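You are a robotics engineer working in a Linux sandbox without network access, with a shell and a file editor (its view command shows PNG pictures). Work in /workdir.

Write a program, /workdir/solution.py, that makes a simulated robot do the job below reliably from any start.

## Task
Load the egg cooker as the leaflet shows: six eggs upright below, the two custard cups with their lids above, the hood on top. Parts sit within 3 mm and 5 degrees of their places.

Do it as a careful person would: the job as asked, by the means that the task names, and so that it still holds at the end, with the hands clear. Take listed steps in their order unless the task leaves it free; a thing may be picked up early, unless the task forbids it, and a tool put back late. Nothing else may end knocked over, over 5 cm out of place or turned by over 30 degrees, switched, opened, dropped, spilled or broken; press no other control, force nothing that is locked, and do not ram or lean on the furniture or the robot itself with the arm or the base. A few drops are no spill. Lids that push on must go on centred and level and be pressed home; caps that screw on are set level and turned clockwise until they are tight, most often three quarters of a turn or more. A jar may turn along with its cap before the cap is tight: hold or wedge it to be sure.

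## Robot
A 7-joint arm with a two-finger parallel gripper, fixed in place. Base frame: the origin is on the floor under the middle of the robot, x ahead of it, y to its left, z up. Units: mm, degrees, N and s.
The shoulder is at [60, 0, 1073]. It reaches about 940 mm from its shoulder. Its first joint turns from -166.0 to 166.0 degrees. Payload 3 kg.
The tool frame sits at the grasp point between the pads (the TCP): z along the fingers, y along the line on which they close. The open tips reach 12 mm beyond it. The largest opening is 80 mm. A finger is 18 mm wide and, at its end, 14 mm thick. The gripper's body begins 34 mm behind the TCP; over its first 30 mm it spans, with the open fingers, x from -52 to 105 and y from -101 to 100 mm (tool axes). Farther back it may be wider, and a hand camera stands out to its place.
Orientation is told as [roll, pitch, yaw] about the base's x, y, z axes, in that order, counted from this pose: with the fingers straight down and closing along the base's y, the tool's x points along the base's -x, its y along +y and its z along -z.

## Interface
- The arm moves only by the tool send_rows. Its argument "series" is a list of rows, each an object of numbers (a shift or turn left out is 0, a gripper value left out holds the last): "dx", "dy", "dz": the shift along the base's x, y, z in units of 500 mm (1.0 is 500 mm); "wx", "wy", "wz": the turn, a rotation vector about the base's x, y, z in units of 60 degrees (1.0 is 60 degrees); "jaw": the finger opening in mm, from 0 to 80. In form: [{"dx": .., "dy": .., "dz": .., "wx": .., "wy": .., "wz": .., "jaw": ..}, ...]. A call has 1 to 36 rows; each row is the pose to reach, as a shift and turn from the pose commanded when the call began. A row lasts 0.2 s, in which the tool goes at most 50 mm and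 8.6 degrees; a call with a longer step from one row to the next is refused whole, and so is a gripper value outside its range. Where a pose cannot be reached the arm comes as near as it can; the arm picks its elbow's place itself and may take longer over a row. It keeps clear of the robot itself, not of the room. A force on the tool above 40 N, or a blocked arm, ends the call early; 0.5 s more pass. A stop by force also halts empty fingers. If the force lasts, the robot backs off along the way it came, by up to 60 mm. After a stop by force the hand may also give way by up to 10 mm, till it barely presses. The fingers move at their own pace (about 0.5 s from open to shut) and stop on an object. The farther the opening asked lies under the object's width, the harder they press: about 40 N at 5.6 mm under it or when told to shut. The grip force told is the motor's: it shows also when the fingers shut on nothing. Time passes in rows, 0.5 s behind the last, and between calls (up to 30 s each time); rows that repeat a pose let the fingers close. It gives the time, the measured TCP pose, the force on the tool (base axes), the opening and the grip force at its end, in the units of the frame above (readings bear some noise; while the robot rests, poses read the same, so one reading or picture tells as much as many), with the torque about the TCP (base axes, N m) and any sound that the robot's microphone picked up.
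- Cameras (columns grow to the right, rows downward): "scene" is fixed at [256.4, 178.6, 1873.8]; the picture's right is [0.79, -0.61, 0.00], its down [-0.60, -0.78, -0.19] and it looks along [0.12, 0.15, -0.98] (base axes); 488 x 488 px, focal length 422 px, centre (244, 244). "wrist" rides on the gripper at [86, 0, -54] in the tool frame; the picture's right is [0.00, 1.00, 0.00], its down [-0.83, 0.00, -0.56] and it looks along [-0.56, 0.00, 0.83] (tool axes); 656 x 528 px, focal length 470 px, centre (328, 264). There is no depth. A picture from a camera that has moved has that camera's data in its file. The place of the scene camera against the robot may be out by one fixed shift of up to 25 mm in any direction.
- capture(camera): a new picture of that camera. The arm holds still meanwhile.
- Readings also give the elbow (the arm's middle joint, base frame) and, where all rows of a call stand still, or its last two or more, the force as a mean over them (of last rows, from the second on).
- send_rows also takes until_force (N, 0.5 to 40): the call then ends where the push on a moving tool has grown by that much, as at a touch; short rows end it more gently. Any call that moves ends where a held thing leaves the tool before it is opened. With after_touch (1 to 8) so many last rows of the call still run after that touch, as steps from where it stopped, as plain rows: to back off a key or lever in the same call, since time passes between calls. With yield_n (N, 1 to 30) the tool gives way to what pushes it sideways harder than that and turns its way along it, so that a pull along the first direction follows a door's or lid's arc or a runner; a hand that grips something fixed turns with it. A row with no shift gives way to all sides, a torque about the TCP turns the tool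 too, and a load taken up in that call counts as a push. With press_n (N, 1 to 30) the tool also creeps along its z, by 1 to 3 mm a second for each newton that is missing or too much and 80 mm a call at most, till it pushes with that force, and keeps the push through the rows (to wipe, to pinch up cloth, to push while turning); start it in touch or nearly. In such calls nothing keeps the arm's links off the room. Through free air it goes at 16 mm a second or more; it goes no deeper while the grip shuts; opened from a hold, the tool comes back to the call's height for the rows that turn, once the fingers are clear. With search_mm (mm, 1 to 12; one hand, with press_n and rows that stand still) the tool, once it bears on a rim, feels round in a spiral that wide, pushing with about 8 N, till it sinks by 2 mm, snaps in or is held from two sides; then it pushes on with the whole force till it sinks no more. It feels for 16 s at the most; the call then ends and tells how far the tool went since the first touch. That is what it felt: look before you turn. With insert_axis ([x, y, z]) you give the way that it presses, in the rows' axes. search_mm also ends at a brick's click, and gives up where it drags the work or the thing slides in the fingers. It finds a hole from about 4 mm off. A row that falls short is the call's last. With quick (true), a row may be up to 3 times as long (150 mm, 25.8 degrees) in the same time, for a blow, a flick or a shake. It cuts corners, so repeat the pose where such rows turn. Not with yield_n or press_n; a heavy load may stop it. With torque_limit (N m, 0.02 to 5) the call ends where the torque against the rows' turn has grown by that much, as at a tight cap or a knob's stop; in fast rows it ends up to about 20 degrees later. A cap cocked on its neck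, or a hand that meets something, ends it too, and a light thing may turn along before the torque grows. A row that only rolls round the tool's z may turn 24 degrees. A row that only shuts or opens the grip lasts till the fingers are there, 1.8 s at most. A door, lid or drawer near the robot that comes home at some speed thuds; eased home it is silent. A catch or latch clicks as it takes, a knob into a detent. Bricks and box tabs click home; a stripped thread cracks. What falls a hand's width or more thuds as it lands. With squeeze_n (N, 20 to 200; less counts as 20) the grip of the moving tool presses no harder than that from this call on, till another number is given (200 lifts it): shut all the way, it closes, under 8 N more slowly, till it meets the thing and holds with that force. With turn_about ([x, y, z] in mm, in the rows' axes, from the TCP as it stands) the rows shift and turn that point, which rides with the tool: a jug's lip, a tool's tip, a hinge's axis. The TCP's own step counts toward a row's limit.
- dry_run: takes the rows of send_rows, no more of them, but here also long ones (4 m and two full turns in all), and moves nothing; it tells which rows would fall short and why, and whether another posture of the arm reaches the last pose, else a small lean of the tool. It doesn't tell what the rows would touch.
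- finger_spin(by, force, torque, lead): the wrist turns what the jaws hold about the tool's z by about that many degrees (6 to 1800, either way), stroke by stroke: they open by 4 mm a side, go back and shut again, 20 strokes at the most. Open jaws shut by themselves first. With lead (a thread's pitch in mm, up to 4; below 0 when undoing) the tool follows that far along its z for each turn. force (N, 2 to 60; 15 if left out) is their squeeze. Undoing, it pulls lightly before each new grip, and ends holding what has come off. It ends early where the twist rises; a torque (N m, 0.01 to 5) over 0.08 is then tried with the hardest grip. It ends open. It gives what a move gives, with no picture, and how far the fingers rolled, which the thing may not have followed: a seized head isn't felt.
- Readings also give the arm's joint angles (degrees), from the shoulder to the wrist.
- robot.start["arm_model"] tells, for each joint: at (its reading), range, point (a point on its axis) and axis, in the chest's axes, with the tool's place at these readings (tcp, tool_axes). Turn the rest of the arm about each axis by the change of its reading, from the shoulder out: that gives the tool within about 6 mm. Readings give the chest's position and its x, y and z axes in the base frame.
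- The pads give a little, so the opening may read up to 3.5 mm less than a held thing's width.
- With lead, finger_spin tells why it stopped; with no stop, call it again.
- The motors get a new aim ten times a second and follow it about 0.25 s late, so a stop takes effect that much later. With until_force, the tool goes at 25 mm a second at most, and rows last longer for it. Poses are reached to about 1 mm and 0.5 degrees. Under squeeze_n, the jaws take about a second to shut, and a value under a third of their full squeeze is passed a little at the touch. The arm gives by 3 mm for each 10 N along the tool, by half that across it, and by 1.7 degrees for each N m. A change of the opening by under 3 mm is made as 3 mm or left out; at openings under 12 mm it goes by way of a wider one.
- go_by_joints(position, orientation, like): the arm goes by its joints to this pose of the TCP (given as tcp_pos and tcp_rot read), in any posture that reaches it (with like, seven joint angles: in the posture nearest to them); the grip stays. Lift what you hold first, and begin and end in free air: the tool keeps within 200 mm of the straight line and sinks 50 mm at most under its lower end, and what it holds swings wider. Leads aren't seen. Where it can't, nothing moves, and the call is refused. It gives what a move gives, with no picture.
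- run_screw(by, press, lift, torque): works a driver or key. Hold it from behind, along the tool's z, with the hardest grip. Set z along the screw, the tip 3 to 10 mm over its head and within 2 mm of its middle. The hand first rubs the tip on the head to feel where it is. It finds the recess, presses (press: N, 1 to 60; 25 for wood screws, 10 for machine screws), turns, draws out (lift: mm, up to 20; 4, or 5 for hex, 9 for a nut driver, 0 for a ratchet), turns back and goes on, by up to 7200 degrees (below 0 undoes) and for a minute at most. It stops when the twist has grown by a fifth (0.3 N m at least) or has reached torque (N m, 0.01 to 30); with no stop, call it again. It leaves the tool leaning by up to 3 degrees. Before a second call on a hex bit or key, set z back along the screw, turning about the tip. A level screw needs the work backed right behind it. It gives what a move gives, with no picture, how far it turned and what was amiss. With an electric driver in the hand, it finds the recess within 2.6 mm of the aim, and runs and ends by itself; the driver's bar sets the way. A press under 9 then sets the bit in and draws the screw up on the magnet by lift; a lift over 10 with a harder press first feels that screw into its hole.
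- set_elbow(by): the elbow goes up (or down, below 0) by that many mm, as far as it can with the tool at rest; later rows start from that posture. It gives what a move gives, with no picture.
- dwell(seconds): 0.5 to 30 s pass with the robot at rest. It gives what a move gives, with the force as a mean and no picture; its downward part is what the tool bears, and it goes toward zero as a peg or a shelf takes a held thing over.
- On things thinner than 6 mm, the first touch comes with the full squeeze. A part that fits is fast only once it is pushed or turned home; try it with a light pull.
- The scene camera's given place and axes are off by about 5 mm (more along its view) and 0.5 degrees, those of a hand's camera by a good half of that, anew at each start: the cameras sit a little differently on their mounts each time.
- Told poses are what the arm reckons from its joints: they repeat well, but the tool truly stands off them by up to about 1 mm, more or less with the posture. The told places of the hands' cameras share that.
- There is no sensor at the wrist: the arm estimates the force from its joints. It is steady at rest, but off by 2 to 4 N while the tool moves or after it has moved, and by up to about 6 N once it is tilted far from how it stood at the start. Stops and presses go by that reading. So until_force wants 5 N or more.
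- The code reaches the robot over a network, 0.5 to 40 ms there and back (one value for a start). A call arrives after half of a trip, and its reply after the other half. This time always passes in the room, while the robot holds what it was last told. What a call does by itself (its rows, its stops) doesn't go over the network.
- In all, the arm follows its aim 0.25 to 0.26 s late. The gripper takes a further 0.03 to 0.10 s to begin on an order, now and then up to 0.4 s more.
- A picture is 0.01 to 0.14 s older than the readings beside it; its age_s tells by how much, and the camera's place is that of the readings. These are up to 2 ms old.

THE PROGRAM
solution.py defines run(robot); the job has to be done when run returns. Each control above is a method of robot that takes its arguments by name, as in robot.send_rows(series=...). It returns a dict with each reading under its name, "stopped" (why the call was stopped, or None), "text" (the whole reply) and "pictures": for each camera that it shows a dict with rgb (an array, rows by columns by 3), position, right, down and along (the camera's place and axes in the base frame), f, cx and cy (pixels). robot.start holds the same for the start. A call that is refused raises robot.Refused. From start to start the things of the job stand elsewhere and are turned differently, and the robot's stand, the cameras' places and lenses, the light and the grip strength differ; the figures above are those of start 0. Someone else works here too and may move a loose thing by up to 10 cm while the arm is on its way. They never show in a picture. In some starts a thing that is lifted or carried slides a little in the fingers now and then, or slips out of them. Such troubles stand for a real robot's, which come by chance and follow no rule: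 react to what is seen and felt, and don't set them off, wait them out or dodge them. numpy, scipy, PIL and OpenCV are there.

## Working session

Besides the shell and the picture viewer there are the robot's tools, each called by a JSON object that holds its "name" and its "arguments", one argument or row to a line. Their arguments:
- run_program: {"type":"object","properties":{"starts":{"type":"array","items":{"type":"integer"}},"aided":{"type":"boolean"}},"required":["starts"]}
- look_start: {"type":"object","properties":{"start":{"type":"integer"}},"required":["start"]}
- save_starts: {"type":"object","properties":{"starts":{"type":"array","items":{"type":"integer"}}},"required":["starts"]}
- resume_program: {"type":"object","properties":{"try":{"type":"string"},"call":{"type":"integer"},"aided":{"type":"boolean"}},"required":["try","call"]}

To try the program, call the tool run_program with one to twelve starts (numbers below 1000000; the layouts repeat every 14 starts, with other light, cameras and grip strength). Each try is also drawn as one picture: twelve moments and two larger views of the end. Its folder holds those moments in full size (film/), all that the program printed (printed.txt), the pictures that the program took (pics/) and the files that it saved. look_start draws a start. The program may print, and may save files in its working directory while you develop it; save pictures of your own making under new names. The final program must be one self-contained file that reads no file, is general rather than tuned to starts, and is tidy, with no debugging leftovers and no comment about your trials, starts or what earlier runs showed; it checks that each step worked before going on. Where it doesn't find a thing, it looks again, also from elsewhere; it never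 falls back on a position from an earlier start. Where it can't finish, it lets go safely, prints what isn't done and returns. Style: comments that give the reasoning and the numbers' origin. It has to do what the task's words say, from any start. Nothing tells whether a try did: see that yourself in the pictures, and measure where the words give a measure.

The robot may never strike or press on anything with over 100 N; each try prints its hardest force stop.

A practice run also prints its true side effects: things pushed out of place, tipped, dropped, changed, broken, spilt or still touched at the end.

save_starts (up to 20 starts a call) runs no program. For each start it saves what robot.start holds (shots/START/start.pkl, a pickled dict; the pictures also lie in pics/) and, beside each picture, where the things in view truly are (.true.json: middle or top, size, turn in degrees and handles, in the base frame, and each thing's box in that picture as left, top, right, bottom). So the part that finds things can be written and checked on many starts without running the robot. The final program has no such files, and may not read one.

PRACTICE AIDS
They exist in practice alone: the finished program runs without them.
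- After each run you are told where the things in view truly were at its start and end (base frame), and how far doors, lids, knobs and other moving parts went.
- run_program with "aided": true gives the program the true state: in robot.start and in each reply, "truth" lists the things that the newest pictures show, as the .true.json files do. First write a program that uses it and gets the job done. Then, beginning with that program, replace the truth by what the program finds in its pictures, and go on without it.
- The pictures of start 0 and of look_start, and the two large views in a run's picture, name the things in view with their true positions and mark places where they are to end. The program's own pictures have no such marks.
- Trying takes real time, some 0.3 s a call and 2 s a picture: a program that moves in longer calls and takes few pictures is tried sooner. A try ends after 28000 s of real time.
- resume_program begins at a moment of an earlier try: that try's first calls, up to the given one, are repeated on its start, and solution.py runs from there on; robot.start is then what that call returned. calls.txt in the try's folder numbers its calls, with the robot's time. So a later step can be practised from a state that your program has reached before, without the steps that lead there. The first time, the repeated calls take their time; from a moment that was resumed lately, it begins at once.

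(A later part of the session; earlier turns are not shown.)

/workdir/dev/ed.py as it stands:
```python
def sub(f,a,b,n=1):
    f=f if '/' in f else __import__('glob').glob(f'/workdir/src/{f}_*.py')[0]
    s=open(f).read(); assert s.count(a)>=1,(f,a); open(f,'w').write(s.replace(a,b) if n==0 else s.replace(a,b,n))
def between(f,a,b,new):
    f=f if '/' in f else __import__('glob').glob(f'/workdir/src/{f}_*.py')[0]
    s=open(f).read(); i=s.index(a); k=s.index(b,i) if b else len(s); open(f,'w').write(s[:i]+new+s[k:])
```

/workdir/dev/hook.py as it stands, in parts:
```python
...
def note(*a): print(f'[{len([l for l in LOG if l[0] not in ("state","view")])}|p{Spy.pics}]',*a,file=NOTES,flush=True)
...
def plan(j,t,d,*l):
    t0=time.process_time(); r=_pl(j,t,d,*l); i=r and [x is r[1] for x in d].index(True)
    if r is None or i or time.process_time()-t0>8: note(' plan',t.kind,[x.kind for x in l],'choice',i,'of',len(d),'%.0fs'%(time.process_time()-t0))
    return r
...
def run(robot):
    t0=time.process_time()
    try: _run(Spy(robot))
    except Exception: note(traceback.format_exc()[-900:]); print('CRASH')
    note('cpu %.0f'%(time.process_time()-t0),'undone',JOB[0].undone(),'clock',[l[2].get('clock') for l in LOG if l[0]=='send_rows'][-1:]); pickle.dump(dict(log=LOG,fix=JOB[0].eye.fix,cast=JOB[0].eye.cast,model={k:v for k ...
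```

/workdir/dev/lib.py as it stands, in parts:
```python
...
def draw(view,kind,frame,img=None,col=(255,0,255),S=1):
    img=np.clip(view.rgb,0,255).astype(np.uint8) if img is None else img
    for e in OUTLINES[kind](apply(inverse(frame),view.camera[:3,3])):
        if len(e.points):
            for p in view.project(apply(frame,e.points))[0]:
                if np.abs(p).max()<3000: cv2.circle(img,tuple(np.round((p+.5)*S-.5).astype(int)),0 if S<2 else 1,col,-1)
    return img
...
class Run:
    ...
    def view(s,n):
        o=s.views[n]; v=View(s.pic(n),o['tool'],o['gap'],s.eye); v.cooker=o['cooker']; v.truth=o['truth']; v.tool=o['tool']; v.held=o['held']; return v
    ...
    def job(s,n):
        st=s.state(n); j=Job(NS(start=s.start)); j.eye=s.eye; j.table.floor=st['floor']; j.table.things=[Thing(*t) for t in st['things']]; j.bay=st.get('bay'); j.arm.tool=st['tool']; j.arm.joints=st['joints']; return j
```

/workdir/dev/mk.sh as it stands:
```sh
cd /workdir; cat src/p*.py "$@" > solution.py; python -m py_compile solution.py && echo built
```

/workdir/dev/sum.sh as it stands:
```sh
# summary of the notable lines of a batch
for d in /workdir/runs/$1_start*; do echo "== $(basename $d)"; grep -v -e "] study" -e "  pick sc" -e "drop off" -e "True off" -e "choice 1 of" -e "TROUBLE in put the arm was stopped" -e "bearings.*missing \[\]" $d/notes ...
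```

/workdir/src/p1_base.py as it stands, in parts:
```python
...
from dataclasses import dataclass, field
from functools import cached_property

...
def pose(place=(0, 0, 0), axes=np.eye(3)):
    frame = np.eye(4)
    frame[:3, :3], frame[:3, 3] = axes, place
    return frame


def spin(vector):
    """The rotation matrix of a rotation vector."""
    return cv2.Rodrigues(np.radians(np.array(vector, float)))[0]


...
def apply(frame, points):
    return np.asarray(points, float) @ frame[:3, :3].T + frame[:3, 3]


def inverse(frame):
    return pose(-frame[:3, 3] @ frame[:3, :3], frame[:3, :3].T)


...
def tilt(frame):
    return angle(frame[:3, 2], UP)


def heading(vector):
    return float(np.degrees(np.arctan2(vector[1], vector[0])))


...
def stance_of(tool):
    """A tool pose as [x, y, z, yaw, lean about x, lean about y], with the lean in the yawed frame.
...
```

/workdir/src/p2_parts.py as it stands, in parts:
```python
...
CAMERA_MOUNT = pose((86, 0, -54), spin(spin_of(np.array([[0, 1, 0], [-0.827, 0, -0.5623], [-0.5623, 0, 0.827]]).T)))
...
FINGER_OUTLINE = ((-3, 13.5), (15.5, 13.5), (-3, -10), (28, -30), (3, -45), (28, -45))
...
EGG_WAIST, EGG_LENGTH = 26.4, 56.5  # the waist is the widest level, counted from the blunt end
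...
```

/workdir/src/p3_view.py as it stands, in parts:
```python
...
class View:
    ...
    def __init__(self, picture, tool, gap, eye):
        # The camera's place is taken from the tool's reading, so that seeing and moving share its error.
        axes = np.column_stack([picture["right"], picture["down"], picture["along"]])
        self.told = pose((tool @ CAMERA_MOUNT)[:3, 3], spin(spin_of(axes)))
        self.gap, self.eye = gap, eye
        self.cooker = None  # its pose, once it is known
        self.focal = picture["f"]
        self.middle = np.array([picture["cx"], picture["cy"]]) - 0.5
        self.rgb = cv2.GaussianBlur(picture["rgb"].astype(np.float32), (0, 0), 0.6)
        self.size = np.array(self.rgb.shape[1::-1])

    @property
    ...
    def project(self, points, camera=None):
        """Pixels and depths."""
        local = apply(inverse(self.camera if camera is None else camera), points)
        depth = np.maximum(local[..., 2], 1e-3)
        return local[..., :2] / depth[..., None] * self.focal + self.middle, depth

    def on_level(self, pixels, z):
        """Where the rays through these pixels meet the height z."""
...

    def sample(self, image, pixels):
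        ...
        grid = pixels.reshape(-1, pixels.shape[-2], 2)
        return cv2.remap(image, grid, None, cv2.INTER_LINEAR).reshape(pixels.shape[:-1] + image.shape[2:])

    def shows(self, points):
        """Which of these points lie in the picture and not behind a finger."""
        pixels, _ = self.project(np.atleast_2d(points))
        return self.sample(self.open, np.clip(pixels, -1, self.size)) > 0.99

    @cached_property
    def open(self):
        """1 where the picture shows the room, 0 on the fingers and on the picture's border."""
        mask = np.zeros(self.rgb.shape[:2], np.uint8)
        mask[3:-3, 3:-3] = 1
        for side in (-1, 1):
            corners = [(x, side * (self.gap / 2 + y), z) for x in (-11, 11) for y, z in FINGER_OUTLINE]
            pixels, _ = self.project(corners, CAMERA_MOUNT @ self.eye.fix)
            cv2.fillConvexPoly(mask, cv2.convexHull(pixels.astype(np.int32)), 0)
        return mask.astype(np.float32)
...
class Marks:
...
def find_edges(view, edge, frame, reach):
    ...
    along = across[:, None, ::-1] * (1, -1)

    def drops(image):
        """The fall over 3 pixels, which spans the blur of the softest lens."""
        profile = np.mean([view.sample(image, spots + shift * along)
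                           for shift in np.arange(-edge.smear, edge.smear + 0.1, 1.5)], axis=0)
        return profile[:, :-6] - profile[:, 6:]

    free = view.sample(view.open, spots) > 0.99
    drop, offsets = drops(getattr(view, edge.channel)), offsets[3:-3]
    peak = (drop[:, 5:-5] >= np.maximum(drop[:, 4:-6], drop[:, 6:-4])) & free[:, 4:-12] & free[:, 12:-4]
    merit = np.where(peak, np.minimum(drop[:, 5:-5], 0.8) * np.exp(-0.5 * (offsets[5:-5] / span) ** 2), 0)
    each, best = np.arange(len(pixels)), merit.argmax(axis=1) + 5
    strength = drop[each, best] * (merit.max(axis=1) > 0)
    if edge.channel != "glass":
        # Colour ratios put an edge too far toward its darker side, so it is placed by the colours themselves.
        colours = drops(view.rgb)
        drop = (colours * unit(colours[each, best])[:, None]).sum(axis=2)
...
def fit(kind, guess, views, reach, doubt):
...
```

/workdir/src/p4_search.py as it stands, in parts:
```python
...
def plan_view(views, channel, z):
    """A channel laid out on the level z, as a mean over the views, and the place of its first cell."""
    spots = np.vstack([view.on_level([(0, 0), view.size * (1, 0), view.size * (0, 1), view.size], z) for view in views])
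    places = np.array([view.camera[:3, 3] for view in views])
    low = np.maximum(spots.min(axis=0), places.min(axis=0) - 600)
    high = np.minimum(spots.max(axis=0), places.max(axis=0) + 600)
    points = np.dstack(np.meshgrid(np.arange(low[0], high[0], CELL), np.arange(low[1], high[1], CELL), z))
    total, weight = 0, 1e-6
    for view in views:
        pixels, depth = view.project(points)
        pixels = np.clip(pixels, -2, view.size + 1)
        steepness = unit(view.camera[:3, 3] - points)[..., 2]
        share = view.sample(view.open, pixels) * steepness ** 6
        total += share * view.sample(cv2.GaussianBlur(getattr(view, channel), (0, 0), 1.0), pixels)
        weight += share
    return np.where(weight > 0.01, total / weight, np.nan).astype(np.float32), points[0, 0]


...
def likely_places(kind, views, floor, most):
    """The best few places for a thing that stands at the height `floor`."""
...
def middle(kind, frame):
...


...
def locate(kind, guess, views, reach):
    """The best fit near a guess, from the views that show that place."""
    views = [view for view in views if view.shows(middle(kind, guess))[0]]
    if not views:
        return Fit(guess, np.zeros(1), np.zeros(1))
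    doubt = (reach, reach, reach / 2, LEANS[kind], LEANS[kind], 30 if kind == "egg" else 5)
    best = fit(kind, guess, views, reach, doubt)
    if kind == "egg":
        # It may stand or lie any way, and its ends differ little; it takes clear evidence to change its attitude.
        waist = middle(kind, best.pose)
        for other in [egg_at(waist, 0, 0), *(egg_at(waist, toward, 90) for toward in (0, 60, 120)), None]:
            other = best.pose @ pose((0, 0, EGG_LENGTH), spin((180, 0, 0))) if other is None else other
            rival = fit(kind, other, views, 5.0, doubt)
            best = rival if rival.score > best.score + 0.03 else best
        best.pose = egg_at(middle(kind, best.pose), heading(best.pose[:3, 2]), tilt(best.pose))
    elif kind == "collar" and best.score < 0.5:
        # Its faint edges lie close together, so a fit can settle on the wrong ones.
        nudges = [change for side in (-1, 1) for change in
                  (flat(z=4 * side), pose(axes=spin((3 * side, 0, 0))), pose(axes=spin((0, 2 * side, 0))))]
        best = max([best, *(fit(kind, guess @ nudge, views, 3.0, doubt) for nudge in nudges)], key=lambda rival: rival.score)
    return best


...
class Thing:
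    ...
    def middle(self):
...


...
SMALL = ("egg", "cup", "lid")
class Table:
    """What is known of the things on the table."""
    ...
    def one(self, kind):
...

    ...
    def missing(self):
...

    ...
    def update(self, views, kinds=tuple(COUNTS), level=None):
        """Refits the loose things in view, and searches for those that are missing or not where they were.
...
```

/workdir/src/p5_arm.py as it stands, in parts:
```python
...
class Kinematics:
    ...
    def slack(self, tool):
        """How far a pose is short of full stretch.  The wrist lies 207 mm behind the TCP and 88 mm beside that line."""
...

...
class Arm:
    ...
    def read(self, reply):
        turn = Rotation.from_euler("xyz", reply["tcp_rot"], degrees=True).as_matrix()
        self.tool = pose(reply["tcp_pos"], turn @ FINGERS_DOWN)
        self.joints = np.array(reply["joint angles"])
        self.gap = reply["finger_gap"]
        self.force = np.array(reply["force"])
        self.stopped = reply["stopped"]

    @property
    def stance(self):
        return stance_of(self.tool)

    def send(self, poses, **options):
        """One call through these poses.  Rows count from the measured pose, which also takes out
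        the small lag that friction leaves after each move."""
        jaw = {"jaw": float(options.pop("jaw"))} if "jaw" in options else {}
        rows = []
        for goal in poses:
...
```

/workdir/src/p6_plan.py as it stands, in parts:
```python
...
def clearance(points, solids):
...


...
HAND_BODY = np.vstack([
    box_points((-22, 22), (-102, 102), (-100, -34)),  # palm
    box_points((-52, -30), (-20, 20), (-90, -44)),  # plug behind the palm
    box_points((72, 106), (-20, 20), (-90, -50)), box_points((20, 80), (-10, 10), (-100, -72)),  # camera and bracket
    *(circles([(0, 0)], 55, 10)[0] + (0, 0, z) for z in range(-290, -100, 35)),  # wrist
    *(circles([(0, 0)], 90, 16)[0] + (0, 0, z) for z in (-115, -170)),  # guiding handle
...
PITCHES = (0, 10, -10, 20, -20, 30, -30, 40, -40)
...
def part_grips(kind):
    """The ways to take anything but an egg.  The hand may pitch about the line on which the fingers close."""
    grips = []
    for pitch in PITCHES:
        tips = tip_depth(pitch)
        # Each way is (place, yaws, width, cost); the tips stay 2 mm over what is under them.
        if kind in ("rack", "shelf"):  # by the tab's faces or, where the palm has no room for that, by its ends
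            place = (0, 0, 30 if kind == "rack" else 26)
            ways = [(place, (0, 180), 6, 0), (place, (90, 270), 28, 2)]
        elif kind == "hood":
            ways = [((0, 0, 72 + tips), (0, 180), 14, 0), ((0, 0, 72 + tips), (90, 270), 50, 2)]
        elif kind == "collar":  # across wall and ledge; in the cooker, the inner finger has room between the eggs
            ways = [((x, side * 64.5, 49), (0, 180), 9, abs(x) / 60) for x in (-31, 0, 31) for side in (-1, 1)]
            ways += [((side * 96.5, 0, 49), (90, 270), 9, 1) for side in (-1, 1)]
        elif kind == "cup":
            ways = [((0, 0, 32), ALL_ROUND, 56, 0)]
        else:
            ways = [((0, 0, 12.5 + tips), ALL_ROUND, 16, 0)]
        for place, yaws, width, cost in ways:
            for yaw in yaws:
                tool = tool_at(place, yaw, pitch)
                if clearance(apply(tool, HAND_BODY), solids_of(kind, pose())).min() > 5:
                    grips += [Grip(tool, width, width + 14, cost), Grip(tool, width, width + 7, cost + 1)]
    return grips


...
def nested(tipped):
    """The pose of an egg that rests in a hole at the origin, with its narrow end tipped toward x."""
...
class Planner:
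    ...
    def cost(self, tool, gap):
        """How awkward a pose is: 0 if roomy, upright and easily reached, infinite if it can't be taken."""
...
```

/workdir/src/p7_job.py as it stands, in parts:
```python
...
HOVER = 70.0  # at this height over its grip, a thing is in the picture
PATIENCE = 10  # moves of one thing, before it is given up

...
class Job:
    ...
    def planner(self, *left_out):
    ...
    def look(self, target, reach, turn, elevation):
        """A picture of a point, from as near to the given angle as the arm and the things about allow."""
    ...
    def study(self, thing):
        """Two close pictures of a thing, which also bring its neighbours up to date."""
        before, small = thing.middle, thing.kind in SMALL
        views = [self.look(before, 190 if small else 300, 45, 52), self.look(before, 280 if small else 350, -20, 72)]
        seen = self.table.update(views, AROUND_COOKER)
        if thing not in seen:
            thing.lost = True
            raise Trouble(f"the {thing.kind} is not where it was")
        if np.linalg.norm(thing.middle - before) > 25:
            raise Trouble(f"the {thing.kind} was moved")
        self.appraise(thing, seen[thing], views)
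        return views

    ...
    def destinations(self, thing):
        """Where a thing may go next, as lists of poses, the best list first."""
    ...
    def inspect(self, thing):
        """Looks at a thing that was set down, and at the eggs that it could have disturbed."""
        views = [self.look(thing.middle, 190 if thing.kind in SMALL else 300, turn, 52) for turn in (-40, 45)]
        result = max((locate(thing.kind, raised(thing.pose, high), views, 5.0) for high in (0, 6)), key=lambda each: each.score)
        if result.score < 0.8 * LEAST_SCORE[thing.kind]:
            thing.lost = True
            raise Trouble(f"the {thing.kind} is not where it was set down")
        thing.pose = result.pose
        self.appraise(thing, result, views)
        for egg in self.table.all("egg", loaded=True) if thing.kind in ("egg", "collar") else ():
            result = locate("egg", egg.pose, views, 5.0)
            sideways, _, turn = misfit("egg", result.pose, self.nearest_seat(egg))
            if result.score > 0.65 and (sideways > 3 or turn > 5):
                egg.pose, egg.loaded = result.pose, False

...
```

```bash
cd /workdir && sh dev/sum.sh 016
```

```text
== 016_start140
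== 016_start141
[335|p91] cpu 97 undone [] clock [856.3]
== 016_start144
[104|p34]   STOP: stopped in row 4: the held thing left the tool [626.2, 73.9, 869.9] [-0.2, -0.3, -0.3] gap 18.6
[112|p36] SEARCH egg missing []
[256|p71]  check egg False off [ 0.2  1.2 -1.1] 3.1 true-est [-0.  -0.8 -0.9] tilt 2/3.0 | free 0.91  
[281|p78]  check collar False off [ 0.7  1.5 -2.4] 0.9 true-est [-0.1 -1.9  0.7] tilt 0/0.9 dyaw 0.2 | free 0.44 seated 0.37 
[403|p110] cpu 99 undone [] clock [1064.8]
== 016_start146
== 016_start147
[95|p31]  check egg False off [ 4.4 -1.  -0.3] 56.1 true-est [ 0.7 -0.2 -0.8] tilt 56/56.1 | free 0.81  
[178|p53]  check egg False off [ 4.7 -0.6 -0.9] 56.0 true-est [ 0.4  0.4 -0.2] tilt 56/56.0 | free 0.85  
[235|p66]  check collar False off [-0.3 -2.   1.7] 1.3 true-est [ 1.1  2.3 -3.2] tilt 0/1.4 dyaw -0.0 | free 0.47 seated 0.39 
[358|p98] cpu 95 undone [] clock [943.3]
== 016_start149
[95|p31]  check egg False off [-0.8  4.8 -0. ] 55.1 true-est [ 0.4  0.4 -1.4] tilt 55/55.0 | free 0.77  
[178|p53]  check egg False off [0.5 4.9 0.1] 57.2 true-est [ 0.   0.3 -1.5] tilt 57/57.1 | free 0.81  
[216|p62] TROUBLE in study found no place to look from
[359|p97] cpu 88 undone [] clock [986.5]
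== 016_start150
[134|p41]  check egg False off [-0.1  0.5 -1.3] 3.4 true-est [ 0.6 -0.7 -1.2] tilt 3/3.4 | free 0.94  
[134|p41]  UNLOADED egg [446.  471.1 815.1] 73.5 true-est [-3.5  0.2 -1.6] tilt 1/73.5
[341|p95] cpu 89 undone [] clock [876.2]
== 016_start151
== 016_start153
[173|p51]  UNLOADED egg [594.6 550.6 814.7] 75.5 true-est [-2.1 -1.4 -1.1] tilt 1/75.5
[301|p85]  plan hood [] choice None of 1 0s
[305|p87]  plan hood [] choice None of 1 0s
[305|p87] TROUBLE in make_room found no way to grip the hood
[312|p89]  plan hood [] choice None of 1 0s
[312|p89] TROUBLE in make_room found no way to grip the hood
[319|p91]  plan hood [] choice None of 1 0s
[319|p91] TROUBLE in make_room found no way to grip the hood
[326|p93]  plan hood [] choice None of 1 0s
[326|p93] TROUBLE in make_room found no way to grip the hood
[333|p95]  plan hood [] choice None of 1 0s
[333|p95] TROUBLE in make_room found no way to grip the hood
[340|p97]  plan hood [] choice None of 1 0s
[340|p97] TROUBLE in make_room found no way to grip the hood
[347|p99]  plan hood [] choice None of 1 0s
[347|p99] TROUBLE in make_room found no way to grip the hood
[354|p101]  plan hood [] choice None of 1 0s
[354|p101] TROUBLE in make_room found no way to grip the hood
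[361|p103]  plan hood [] choice None of 1 0s
[361|p103] TROUBLE in make_room found no way to grip the hood
[366|p103] cpu 91 undone ['hood'] clock [926.4]
== 016_start156
[357|p96] cpu 88 undone [] clock [950.3]
== 016_start157
[75|p26]  check egg False off [-0.7  4.1 -0.8] 53.5 true-est [ 0.5  0.1 -1.5] tilt 53/53.5 | free 0.86  
[154|p46]  check egg False off [-4.  -0.5 -0.5] 43.3 true-est [ 0.1  0.4 -1.9] tilt 43/43.2 | free 0.84  
[179|p53]  check egg False off [-0.   4.9 -1.1] 55.1 true-est [-0.3  0.3 -2.2] tilt 55/55.1 | free 0.93  
[221|p63]  check egg False off [-3.2 -1.8 -1. ] 42.2 true-est [ 0.3  0.6 -1.4] tilt 42/42.1 | free 0.90  
[390|p104]   STOP: stopped in row 5: the held thing left the tool [0.8, -0.4, 0.7] gap 0.0
[398|p106] SEARCH hood missing []
[421|p111] cpu 97 undone [] clock [1103.0]
== 016_start2
```

```bash
cd /workdir && dmesg 2>/dev/null | grep -i -e oom -e killed | tail -n 4 | cut -c1-200; sed -n 6,16p runs/016_start147/notes.txt | cut -c1-170; echo; sed -n 5,11p runs/016_start157/notes.txt | cut -c1-170; echo; grep -B2 -A3 "no place" runs/016_start149/notes.txt | cut -c1-170; cat > /tmp/t.py <<'EOF'
import sys,time; sys.path.insert(0,'/workdir/dev')
from lib import *
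R=Run('016_start153'); j=R.job(87); K=j.arm.kinematics
t=j.table.one('hood'); P=j.planner(t); print(K.shoulder, inverse(j.table.one('leaflet').pose)@t.pose)
seats=j.destinations(t)[0]
for g in part_grips('hood'):
    if g.gap-g.width<10: continue
    T=t.pose@g.tool; st=P.stance(T)
    print(stance_of(g.tool)[3:].round(),'slack %.0f'%K.slack(T),'twist %.0f'%(st[3]-heading(st[:3]-K.shoulder)-45),'body %.0f'%clearance(apply(T,HAND_BODY),P.solids).min(),'cost %.1f'%P.cost(T,g.gap),['%.1f'%P.cost(s@g.tool,g.gap) for s in seats])
EOF
python /tmp/t.py
```

```text
[57|p23] study egg [599.6 -38.6 781.3] tilt 1 true-est [ 0.4 -0.3 -0.9] tilt 0/1.5
[63|p24]  pick sc 0.79/96 0.97/96 0.93/96 stance [ 92.1  -0.1 -10.5] gap 41.2/42.7 q3 10
[67|p24]  drop off-seat [-0.1 -0.1  0.2] stance [60.2  0.1 -9.6] force [0.5 0.5 2.3] gap 41.2
[73|p26]  check egg True off [ 0.4  0.4 -0.7] 1.4 true-est [ 0.9  0.4 -1. ] tilt 1/1.4 | free 0.92  
[77|p28] study egg [555.8   5.2 781.2] tilt 179 true-est [ 0.2 -0.3  2.4] tilt 0/178.7
[82|p29]  pick sc 0.72/96 0.98/96 0.88/96 stance [51.2  0.1 11.6] gap 41.8/42.7 q3 3
[87|p29]  drop off-seat [ 0.8  0.4 -3. ] stance [165.4  -0.2 -45. ] force [-1.   3.   3.4] gap 41.8
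[95|p31]  check egg False off [ 4.4 -1.  -0.3] 56.1 true-est [ 0.7 -0.2 -0.8] tilt 56/56.1 | free 0.81  
[99|p33] study egg [599.9  49.  780.9] tilt 1 true-est [ 0.1  0.1 -0.5] tilt 0/1.4
[104|p34]  pick sc 0.95/96 0.97/96 0.89/96 stance [-15.    0.7  -0.9] gap 42.0/42.7 q3 3
[108|p34]  drop off-seat [0.7 0.7 0.2] stance [44.9  0.2 -0.2] force [ 2.7 -0.8  1.5] gap 42.0

[54|p21]  check rack True off [ 0.7  0.7 -1.2] 0.1 true-est [ 0.4  0.2 -0.9] tilt 0/0.0 dyaw 0.2 | free 0.58 seated 0.52 true-est [ 0.8  0.6 -2. ] tilt 0/0.1 dyaw 0.2
[58|p23] study egg [499.4 207.  777.3] tilt 178 true-est [0.6 0.1 0.3] tilt 0/178.0
[63|p24]  pick sc 0.88/96 0.89/96 0.76/96 stance [ 89.6  -0.2 -18.7] gap 42.0/42.7 q3 -11
[67|p24]  drop off-seat [ 0.2 -0.4 -3.7] stance [104.7   0.3  35. ] force [ 0.6 -1.   1.1] gap 42.0
[75|p26]  check egg False off [-0.7  4.1 -0.8] 53.5 true-est [ 0.5  0.1 -1.5] tilt 53/53.5 | free 0.86  
[80|p28] study egg [705.9  66.9 782.4] tilt 179 true-est [0.1 0.2 1.2] tilt 0/178.6
[85|p29]  pick sc 0.83/96 0.98/96 0.56/96 stance [ 44.4   0.  -29.7] gap 42.0/42.7 q3 -1

[208|p59]  drop off-seat [ 0.9  1.6 -1.4] stance [90.1  0.1 10. ] force [-0.4  1.6  3.1] gap 42.0
[214|p61]  check egg True off [ 0.5  1.  -1.2] 1.4 true-est [-0.2 -0.3 -0.8] tilt 1/1.3 | free 0.93  
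[216|p62] TROUBLE in study found no place to look from
[223|p64] study collar [248.  837.4 798.5] tilt 1 true-est [-0.2  0.5 -1. ] tilt 0/0.5 dyaw 0.4
[228|p65]  pick sc 0.51/217 0.52/229 0.56/145 stance [154.8  -0.3  -9.6] gap 8.9/9.0 q3 16
[232|p65]  drop off-seat [ 0.3  0.6 -1.5] stance [135.1   0.   -9.8] force [-1.   0.1  4.9] gap 8.9
[  60.2    0.  1073. ] [[ -0.3   -0.95  -0.   383.05]
 [  0.95  -0.3    0.07 -15.06]
 [ -0.07   0.02   1.     4.45]
 [  0.     0.     0.     1.  ]]
[0. 0. 0.] slack -100 twist -17 body 80 cost inf ['0.0', '1.4']
[180.   0.   0.] slack -100 twist 163 body 80 cost inf ['1.4', '0.0']
[90.  0.  0.] slack -100 twist 73 body 90 cost inf ['1.0', '0.0']
[-90.   0.   0.] slack -100 twist -107 body 82 cost inf ['0.0', '1.0']
[ 0.  0. 10.] slack -134 twist -17 body 75 cost inf ['0.2', '1.5']
[180.  -0.  10.] slack -69 twist 163 body 86 cost inf ['1.5', '0.2']
[90.  0. 10.] slack -84 twist 73 body 72 cost inf ['1.1', '1.1']
[-90.  -0.  10.] slack -118 twist -107 body 92 cost inf ['1.1', '1.1']
[  0.   0. -10.] slack -69 twist -17 body 86 cost inf ['0.2', '1.5']
[180.   0. -10.] slack -134 twist 163 body 75 cost inf ['1.5', '0.2']
[ 90.  -0. -10.] slack -118 twist 73 body 106 cost inf ['2.0', '0.2']
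[-90.   0. -10.] slack -84 twist -107 body 72 cost inf ['0.2', '2.0']
[ 0.  0. 20.] slack -168 twist -17 body 62 cost inf ['0.6', '2.0']
[180.   0.  20.] slack -42 twist 163 body 92 cost inf ['2.0', '0.6']
[90.  0. 20.] slack -70 twist 74 body 57 cost inf ['1.6', 'inf']
[-90.   0.  20.] slack -137 twist -108 body 101 cost inf ['inf', '1.6']
[  0.   0. -20.] slack -42 twist -17 body 92 cost inf ['0.7', '2.0']
[180.  -0. -20.] slack -168 twist 163 body 62 cost inf ['2.0', '0.7']
[ 90.  -0. -20.] slack -137 twist 72 body 93 cost inf ['inf', '0.7']
[-90.  -0. -20.] slack -70 twist -106 body 57 cost inf ['0.7', 'inf']
[ 0.  0. 30.] slack -203 twist -17 body 53 cost inf ['1.4', '2.8']
[180.  -0.  30.] slack -19 twist 163 body 98 cost inf ['2.8', '1.4']
[90.  0. 30.] slack -58 twist 74 body 41 cost inf ['2.4', 'inf']
[-90.   0.  30.] slack -156 twist -108 body 95 cost inf ['inf', '2.4']
[  0.   0. -30.] slack -19 twist -17 body 84 cost inf ['1.5', '2.8']
[180.   0. -30.] slack -203 twist 163 body 53 cost inf ['2.8', '1.5']
[ 90.   0. -30.] slack -156 twist 72 body 73 cost inf ['inf', '1.5']
[-90.  -0. -30.] slack -58 twist -106 body 41 cost inf ['1.5', 'inf']
[ 0.  0. 40.] slack -236 twist -17 body 46 cost inf ['2.6', '3.9']
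[180.   0.  40.] slack -1 twist 163 body 91 cost inf ['3.9', '2.6']
[90.  0. 40.] slack -49 twist 75 body 29 cost inf ['3.5', 'inf']
[-90.   0.  40.] slack -175 twist -108 body 84 cost inf ['inf', '3.5']
[ 90.  -0. -40.] slack -175 twist 72 body 53 cost inf ['inf', '2.6']
[-90.  -0. -40.] slack -49 twist -105 body 29 cost inf ['2.6', 'inf']
```

```bash
cd /workdir && cat > /tmp/t.py <<'EOF'
import sys,time,re; sys.path.insert(0,'/workdir/dev')
from lib import *
print(middle('egg',nested(0)),middle('egg',nested(180)))
for name in ('016_start147','016_start157','016_start149','016_start141'):
    R=Run(name); out=[]
    for line in open(R.dir+'/notes.txt'):
        m=re.match(r'\[\d+\|p(\d+)\] +(study egg|check egg)',line)
        if not m: continue
        n=int(m[1]); V=[R.view(n-1),R.view(n)]
        st=[s for s in R.states if s['pics']==n][-1]
        c=V[0].on_level([V[0].middle],790)[0]
        c0=V[0].camera; e=min([t[1] for t in st['things'] if t[0]=='egg'],key=lambda p:np.linalg.norm(V[0].project(middle('egg',p))[0]-V[0].middle))
        T=min([t for t in V[1].truth+V[0].truth if t['name']=='egg'],key=lambda t:np.linalg.norm(t['centre']-middle('egg',e)))
        d=(5,5,2.5,30,30,30); a=fit('egg',e,V,3.,d); b=fit('egg',a.pose@pose((0,0,EGG_LENGTH),spin((180,0,0))),V,5.,d)
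        if abs(tilt(a.pose)-T['tilt'])>abs(tilt(b.pose)-T['tilt']) and abs(T['tilt']-90)>15: a,b=b,a
        out.append('%s%d:%.2f/%.2f'%(m[2][0],T['tilt'],a.score,b.score))
    print(name,' '.join(out))
EOF
python /tmp/t.py
```

```text
[ 0.    0.   15.21] [ 0.    0.   15.59]
016_start147 s0:0.88/0.86 c1:0.92/0.87 s0:0.65/0.83 c56:0.81/0.45 s0:0.94/0.91 c2:0.78/0.68 s0:0.91/0.89 c2:0.88/0.80 s0:0.88/0.91 c1:0.81/0.82 s85:0.71/0.37 c56:0.86/0.51 s56:0.86/0.51 c0:0.80/0.81 s31:0.92/0.70 c0:0.92/0.83
016_start157 s0:0.82/0.89 c53:0.84/0.46 s0:0.76/0.89 s0:0.65/0.91 c1:0.75/0.71 s0:0.73/0.88 c0:0.86/0.87 s93:0.59/0.46 c43:0.84/0.80 s90:0.69/0.47 c55:0.90/0.46 s55:0.90/0.46 c0:0.79/0.81 s55:0.93/0.49 c2:0.72/0.82 c42:0.90/0.85 s42:0.90/0.85 c0:0.85/0.84 s32:0.88/0.65 c2:0.68/0.81
016_start149 s0:0.89/0.89 c1:0.94/0.87 s0:0.41/0.87 c55:0.78/0.46 s0:0.90/0.85 c1:0.72/0.68 s0:0.96/0.91 c0:0.87/0.81 s0:0.89/0.84 c0:0.92/0.83 s84:0.70/0.51 c57:0.80/0.46 s57:0.80/0.46 c1:0.72/0.82 s30:0.09/0.89 c1:0.82/0.82
016_start141 s0:0.95/0.91 c0:0.81/0.73 s0:0.97/0.92 c1:0.94/0.86 s0:0.90/0.92 c0:0.91/0.81 s0:0.95/0.90 c1:0.87/0.74 s0:0.89/0.90 c0:0.86/0.84 s90:0.81/0.45 s33:0.96/0.97 c0:0.93/0.81
```

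```bash
cd /workdir && cat > /tmp/e3.py <<'EOF'
import sys; sys.path.insert(0,'/workdir/dev')
from ed import *
sub('p1','from functools import cached_property','from functools import lru_cache')
sub('p3','''        self.rgb = cv2.GaussianBlur(picture["rgb"].astype(np.float32), (0, 0), 0.6)
        self.size = np.array(self.rgb.shape[1::-1])
''','''        self.rgb = cv2.GaussianBlur(picture["rgb"].astype(np.int16) * 64, (0, 0), 0.6)  # in 64ths of a level
        self.size = np.array(self.rgb.shape[1::-1])
        self.open = np.zeros(self.rgb.shape[:2], np.uint8)  # 255 on the room, 0 on the fingers and the picture's border
        self.open[3:-3, 3:-3] = 255
        for side in (-1, 1):
            corners = [(x, side * (gap / 2 + y), z) for x in (-11, 11) for y, z in FINGER_OUTLINE]
            pixels, _ = self.project(corners, CAMERA_MOUNT @ eye.fix)
            cv2.fillConvexPoly(self.open, cv2.convexHull(pixels.astype(np.int32)), 0)
''')
sub('p3','        self.gap, self.eye = gap, eye\n','        self.eye = eye\n')
between('p3','    @cached_property\n    def open(self)','    @property\n    def warmth','''    @lru_cache(maxsize=36)  # all channels of all pictures would fill hundreds of megabytes
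    def channel(self, name):
        return getattr(self, name)

    @property
    @lru_cache(maxsize=1)
    def logs(self):
        colours = self.rgb / np.float32(64) + 2
        red, green, blue = np.log(colours).transpose(2, 0, 1)
        return red - blue, green - red + 0.42 * (red - blue), np.log(colours @ np.full(3, 1 / 3, np.float32))

''')
sub('p3','@cached_property','@property',0)
sub('p3','np.clip(pixels, -1, self.size)) > 0.99','np.clip(pixels, -1, self.size)) > 252')
sub('p3','view.sample(view.open, spots) > 0.99','view.sample(view.open, spots) > 252')
sub('p3','drops(getattr(view, edge.channel))','drops(view.channel(edge.channel))')
sub('p4','view.sample(view.open, pixels) * steepness ** 6','view.sample(view.open, pixels) / 255 * steepness ** 6')
sub('p4','getattr(view, channel)','view.channel(channel)')
sub('p4','''        # It may stand or lie any way, and its ends differ little; it takes clear evidence to change its attitude.
        waist''','''        # It may stand or lie any way.  Its ends differ little, least of all from above, so it takes
        # clear evidence to change its attitude, and more to believe that it stands on its narrow end.
        def merit(result):
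            return result.score - 0.12 * (tilt(result.pose) > 145)

        waist''')
sub('p4','best = rival if rival.score > best.score + 0.03 else best','best = rival if merit(rival) > merit(best) + 0.03 else best')
sub('p6','''            ways = [((0, 0, 72 + tips), (0, 180), 14, 0), ((0, 0, 72 + tips), (90, 270), 50, 2)]''','''            ways = [((x, 0, 72 + tips), (0, 180), 14, abs(x) / 8) for x in (0, -16, 16)]  # an end is easier to reach
            ways += [((0, 0, 72 + tips), (90, 270), 50, 2)]''')
sub('p6','''    for pitch in PITCHES:
        tips''','''    for pitch in (*PITCHES, 35, -35, 45, -45):
        tips''')
sub('p7','views = [self.look(before, 190 if small else 300, 45, 52), self','views = [self.look(before, 190 if small else 300, 45, ELEVATION.get(thing.kind, 52)), self')
sub('p7','views = [self.look(thing.middle, 190 if thing.kind in SMALL else 300, turn, 52) for turn in (-40, 45)]','''reach = 190 if thing.kind in SMALL else 300
        views = [self.look(thing.middle, reach, turn, ELEVATION.get(thing.kind, 52)) for turn in (-40, 45)]''')
sub('p7','PATIENCE = 10','''ELEVATION = dict(egg=38)  # an egg's ends can be told apart only from the side
PATIENCE = 10''')
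sub('/workdir/dev/lib.py','np.clip(view.rgb,0,255)','np.clip(view.rgb/64,0,255)')
sub('/workdir/dev/hook.py',"note('cpu %.0f'%(time.process_time()-t0),","note('cpu %.0f'%(time.process_time()-t0),'MB',__import__('resource').getrusage(0).ru_maxrss//1024,")
EOF
python /tmp/e3.py; sh dev/mk.sh dev/hook.py; cat > /tmp/t.py <<'EOF'
import sys,time,resource; sys.path.insert(0,'/workdir/dev')
from lib import *
mb=lambda:resource.getrusage(0).ru_maxrss//1024
print(mb())
R=Run('016_start153'); j=R.job(87); t=j.table.one('hood'); p=j.plan(t,j.destinations(t)); print(p and (stance_of(p[0].tool),j.arm.kinematics.slack(t.pose@p[0].tool)),mb())
for name in ('016_start157','016_start147'):
    R=Run(name); V=[R.view(n) for n in range(1,17)]; t0=time.time()
    T=Table(); T.floor=749.; s=T.update(V); print('   ',T.missing(),' '.join('%s %.2f'%(t.kind[:3],x.score)+('/%.0f'%tilt(t.pose))*(t.kind=='egg') for t,x in s.items()),'%.0fs'%(time.time()-t0),mb(),flush=True)
EOF
python /tmp/t.py
```

```text
built
96
(array([-16.  ,   0.  ,  86.99,   0.  ,   0.  , -35.  ]), np.float64(4.393592899977875)) 107
    [] coo 0.90 lea 0.70 rac 0.83 she 0.77 hoo 0.73 tra 0.43 cup 0.68 cup 0.63 lid 0.78 lid 0.62 egg 0.97/2 egg 0.96/1 egg 0.79/2 egg 0.88/2 egg 0.53/43 egg 0.63/110 col 0.57 21s 290
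    [] coo 0.88 lea 0.73 rac 0.84 she 0.78 hoo 0.75 tra 0.24 cup 0.61 cup 0.58 lid 0.70 lid 0.68 egg 0.96/2 egg 0.97/3 egg 0.94/4 egg 0.92/5 egg 0.95/2 egg 0.51/108 col 0.59 23s 318
```

```bash
cd /workdir && cat > /tmp/t.py <<'EOF'
import sys,time,resource,tracemalloc; sys.path.insert(0,'/workdir/dev')
from lib import *
mb=lambda:resource.getrusage(0).ru_maxrss//1024
R=Run('016_start157'); tracemalloc.start(); V=[R.view(n) for n in range(1,17)]
def rep(s): c,p=tracemalloc.get_traced_memory(); print(s,c>>20,p>>20,mb()); tracemalloc.reset_peak()
rep('views')
for k in ('green','white','shell','streak','socket','glass','dark','custard','blue'): print(V[0].channel(k).dtype,end=' ')
p,c=plan_view(V,'green',806); print(p.shape); rep('plan')
list(likely_places('leaflet',V,749.,3)); rep('lp')
list(likely_places('collar',V,749.,3)); rep('lp')
list(likely_places('egg',V,749.,3)); rep('lp')
EOF
python /tmp/t.py
```

```text
views 37 40 147
float32 float32 float32 float32 float32 float32 float32 float32 float32 (577, 558)
plan 81 121 243
lp 97 150 279
lp 97 147 285
lp 97 148 287
```

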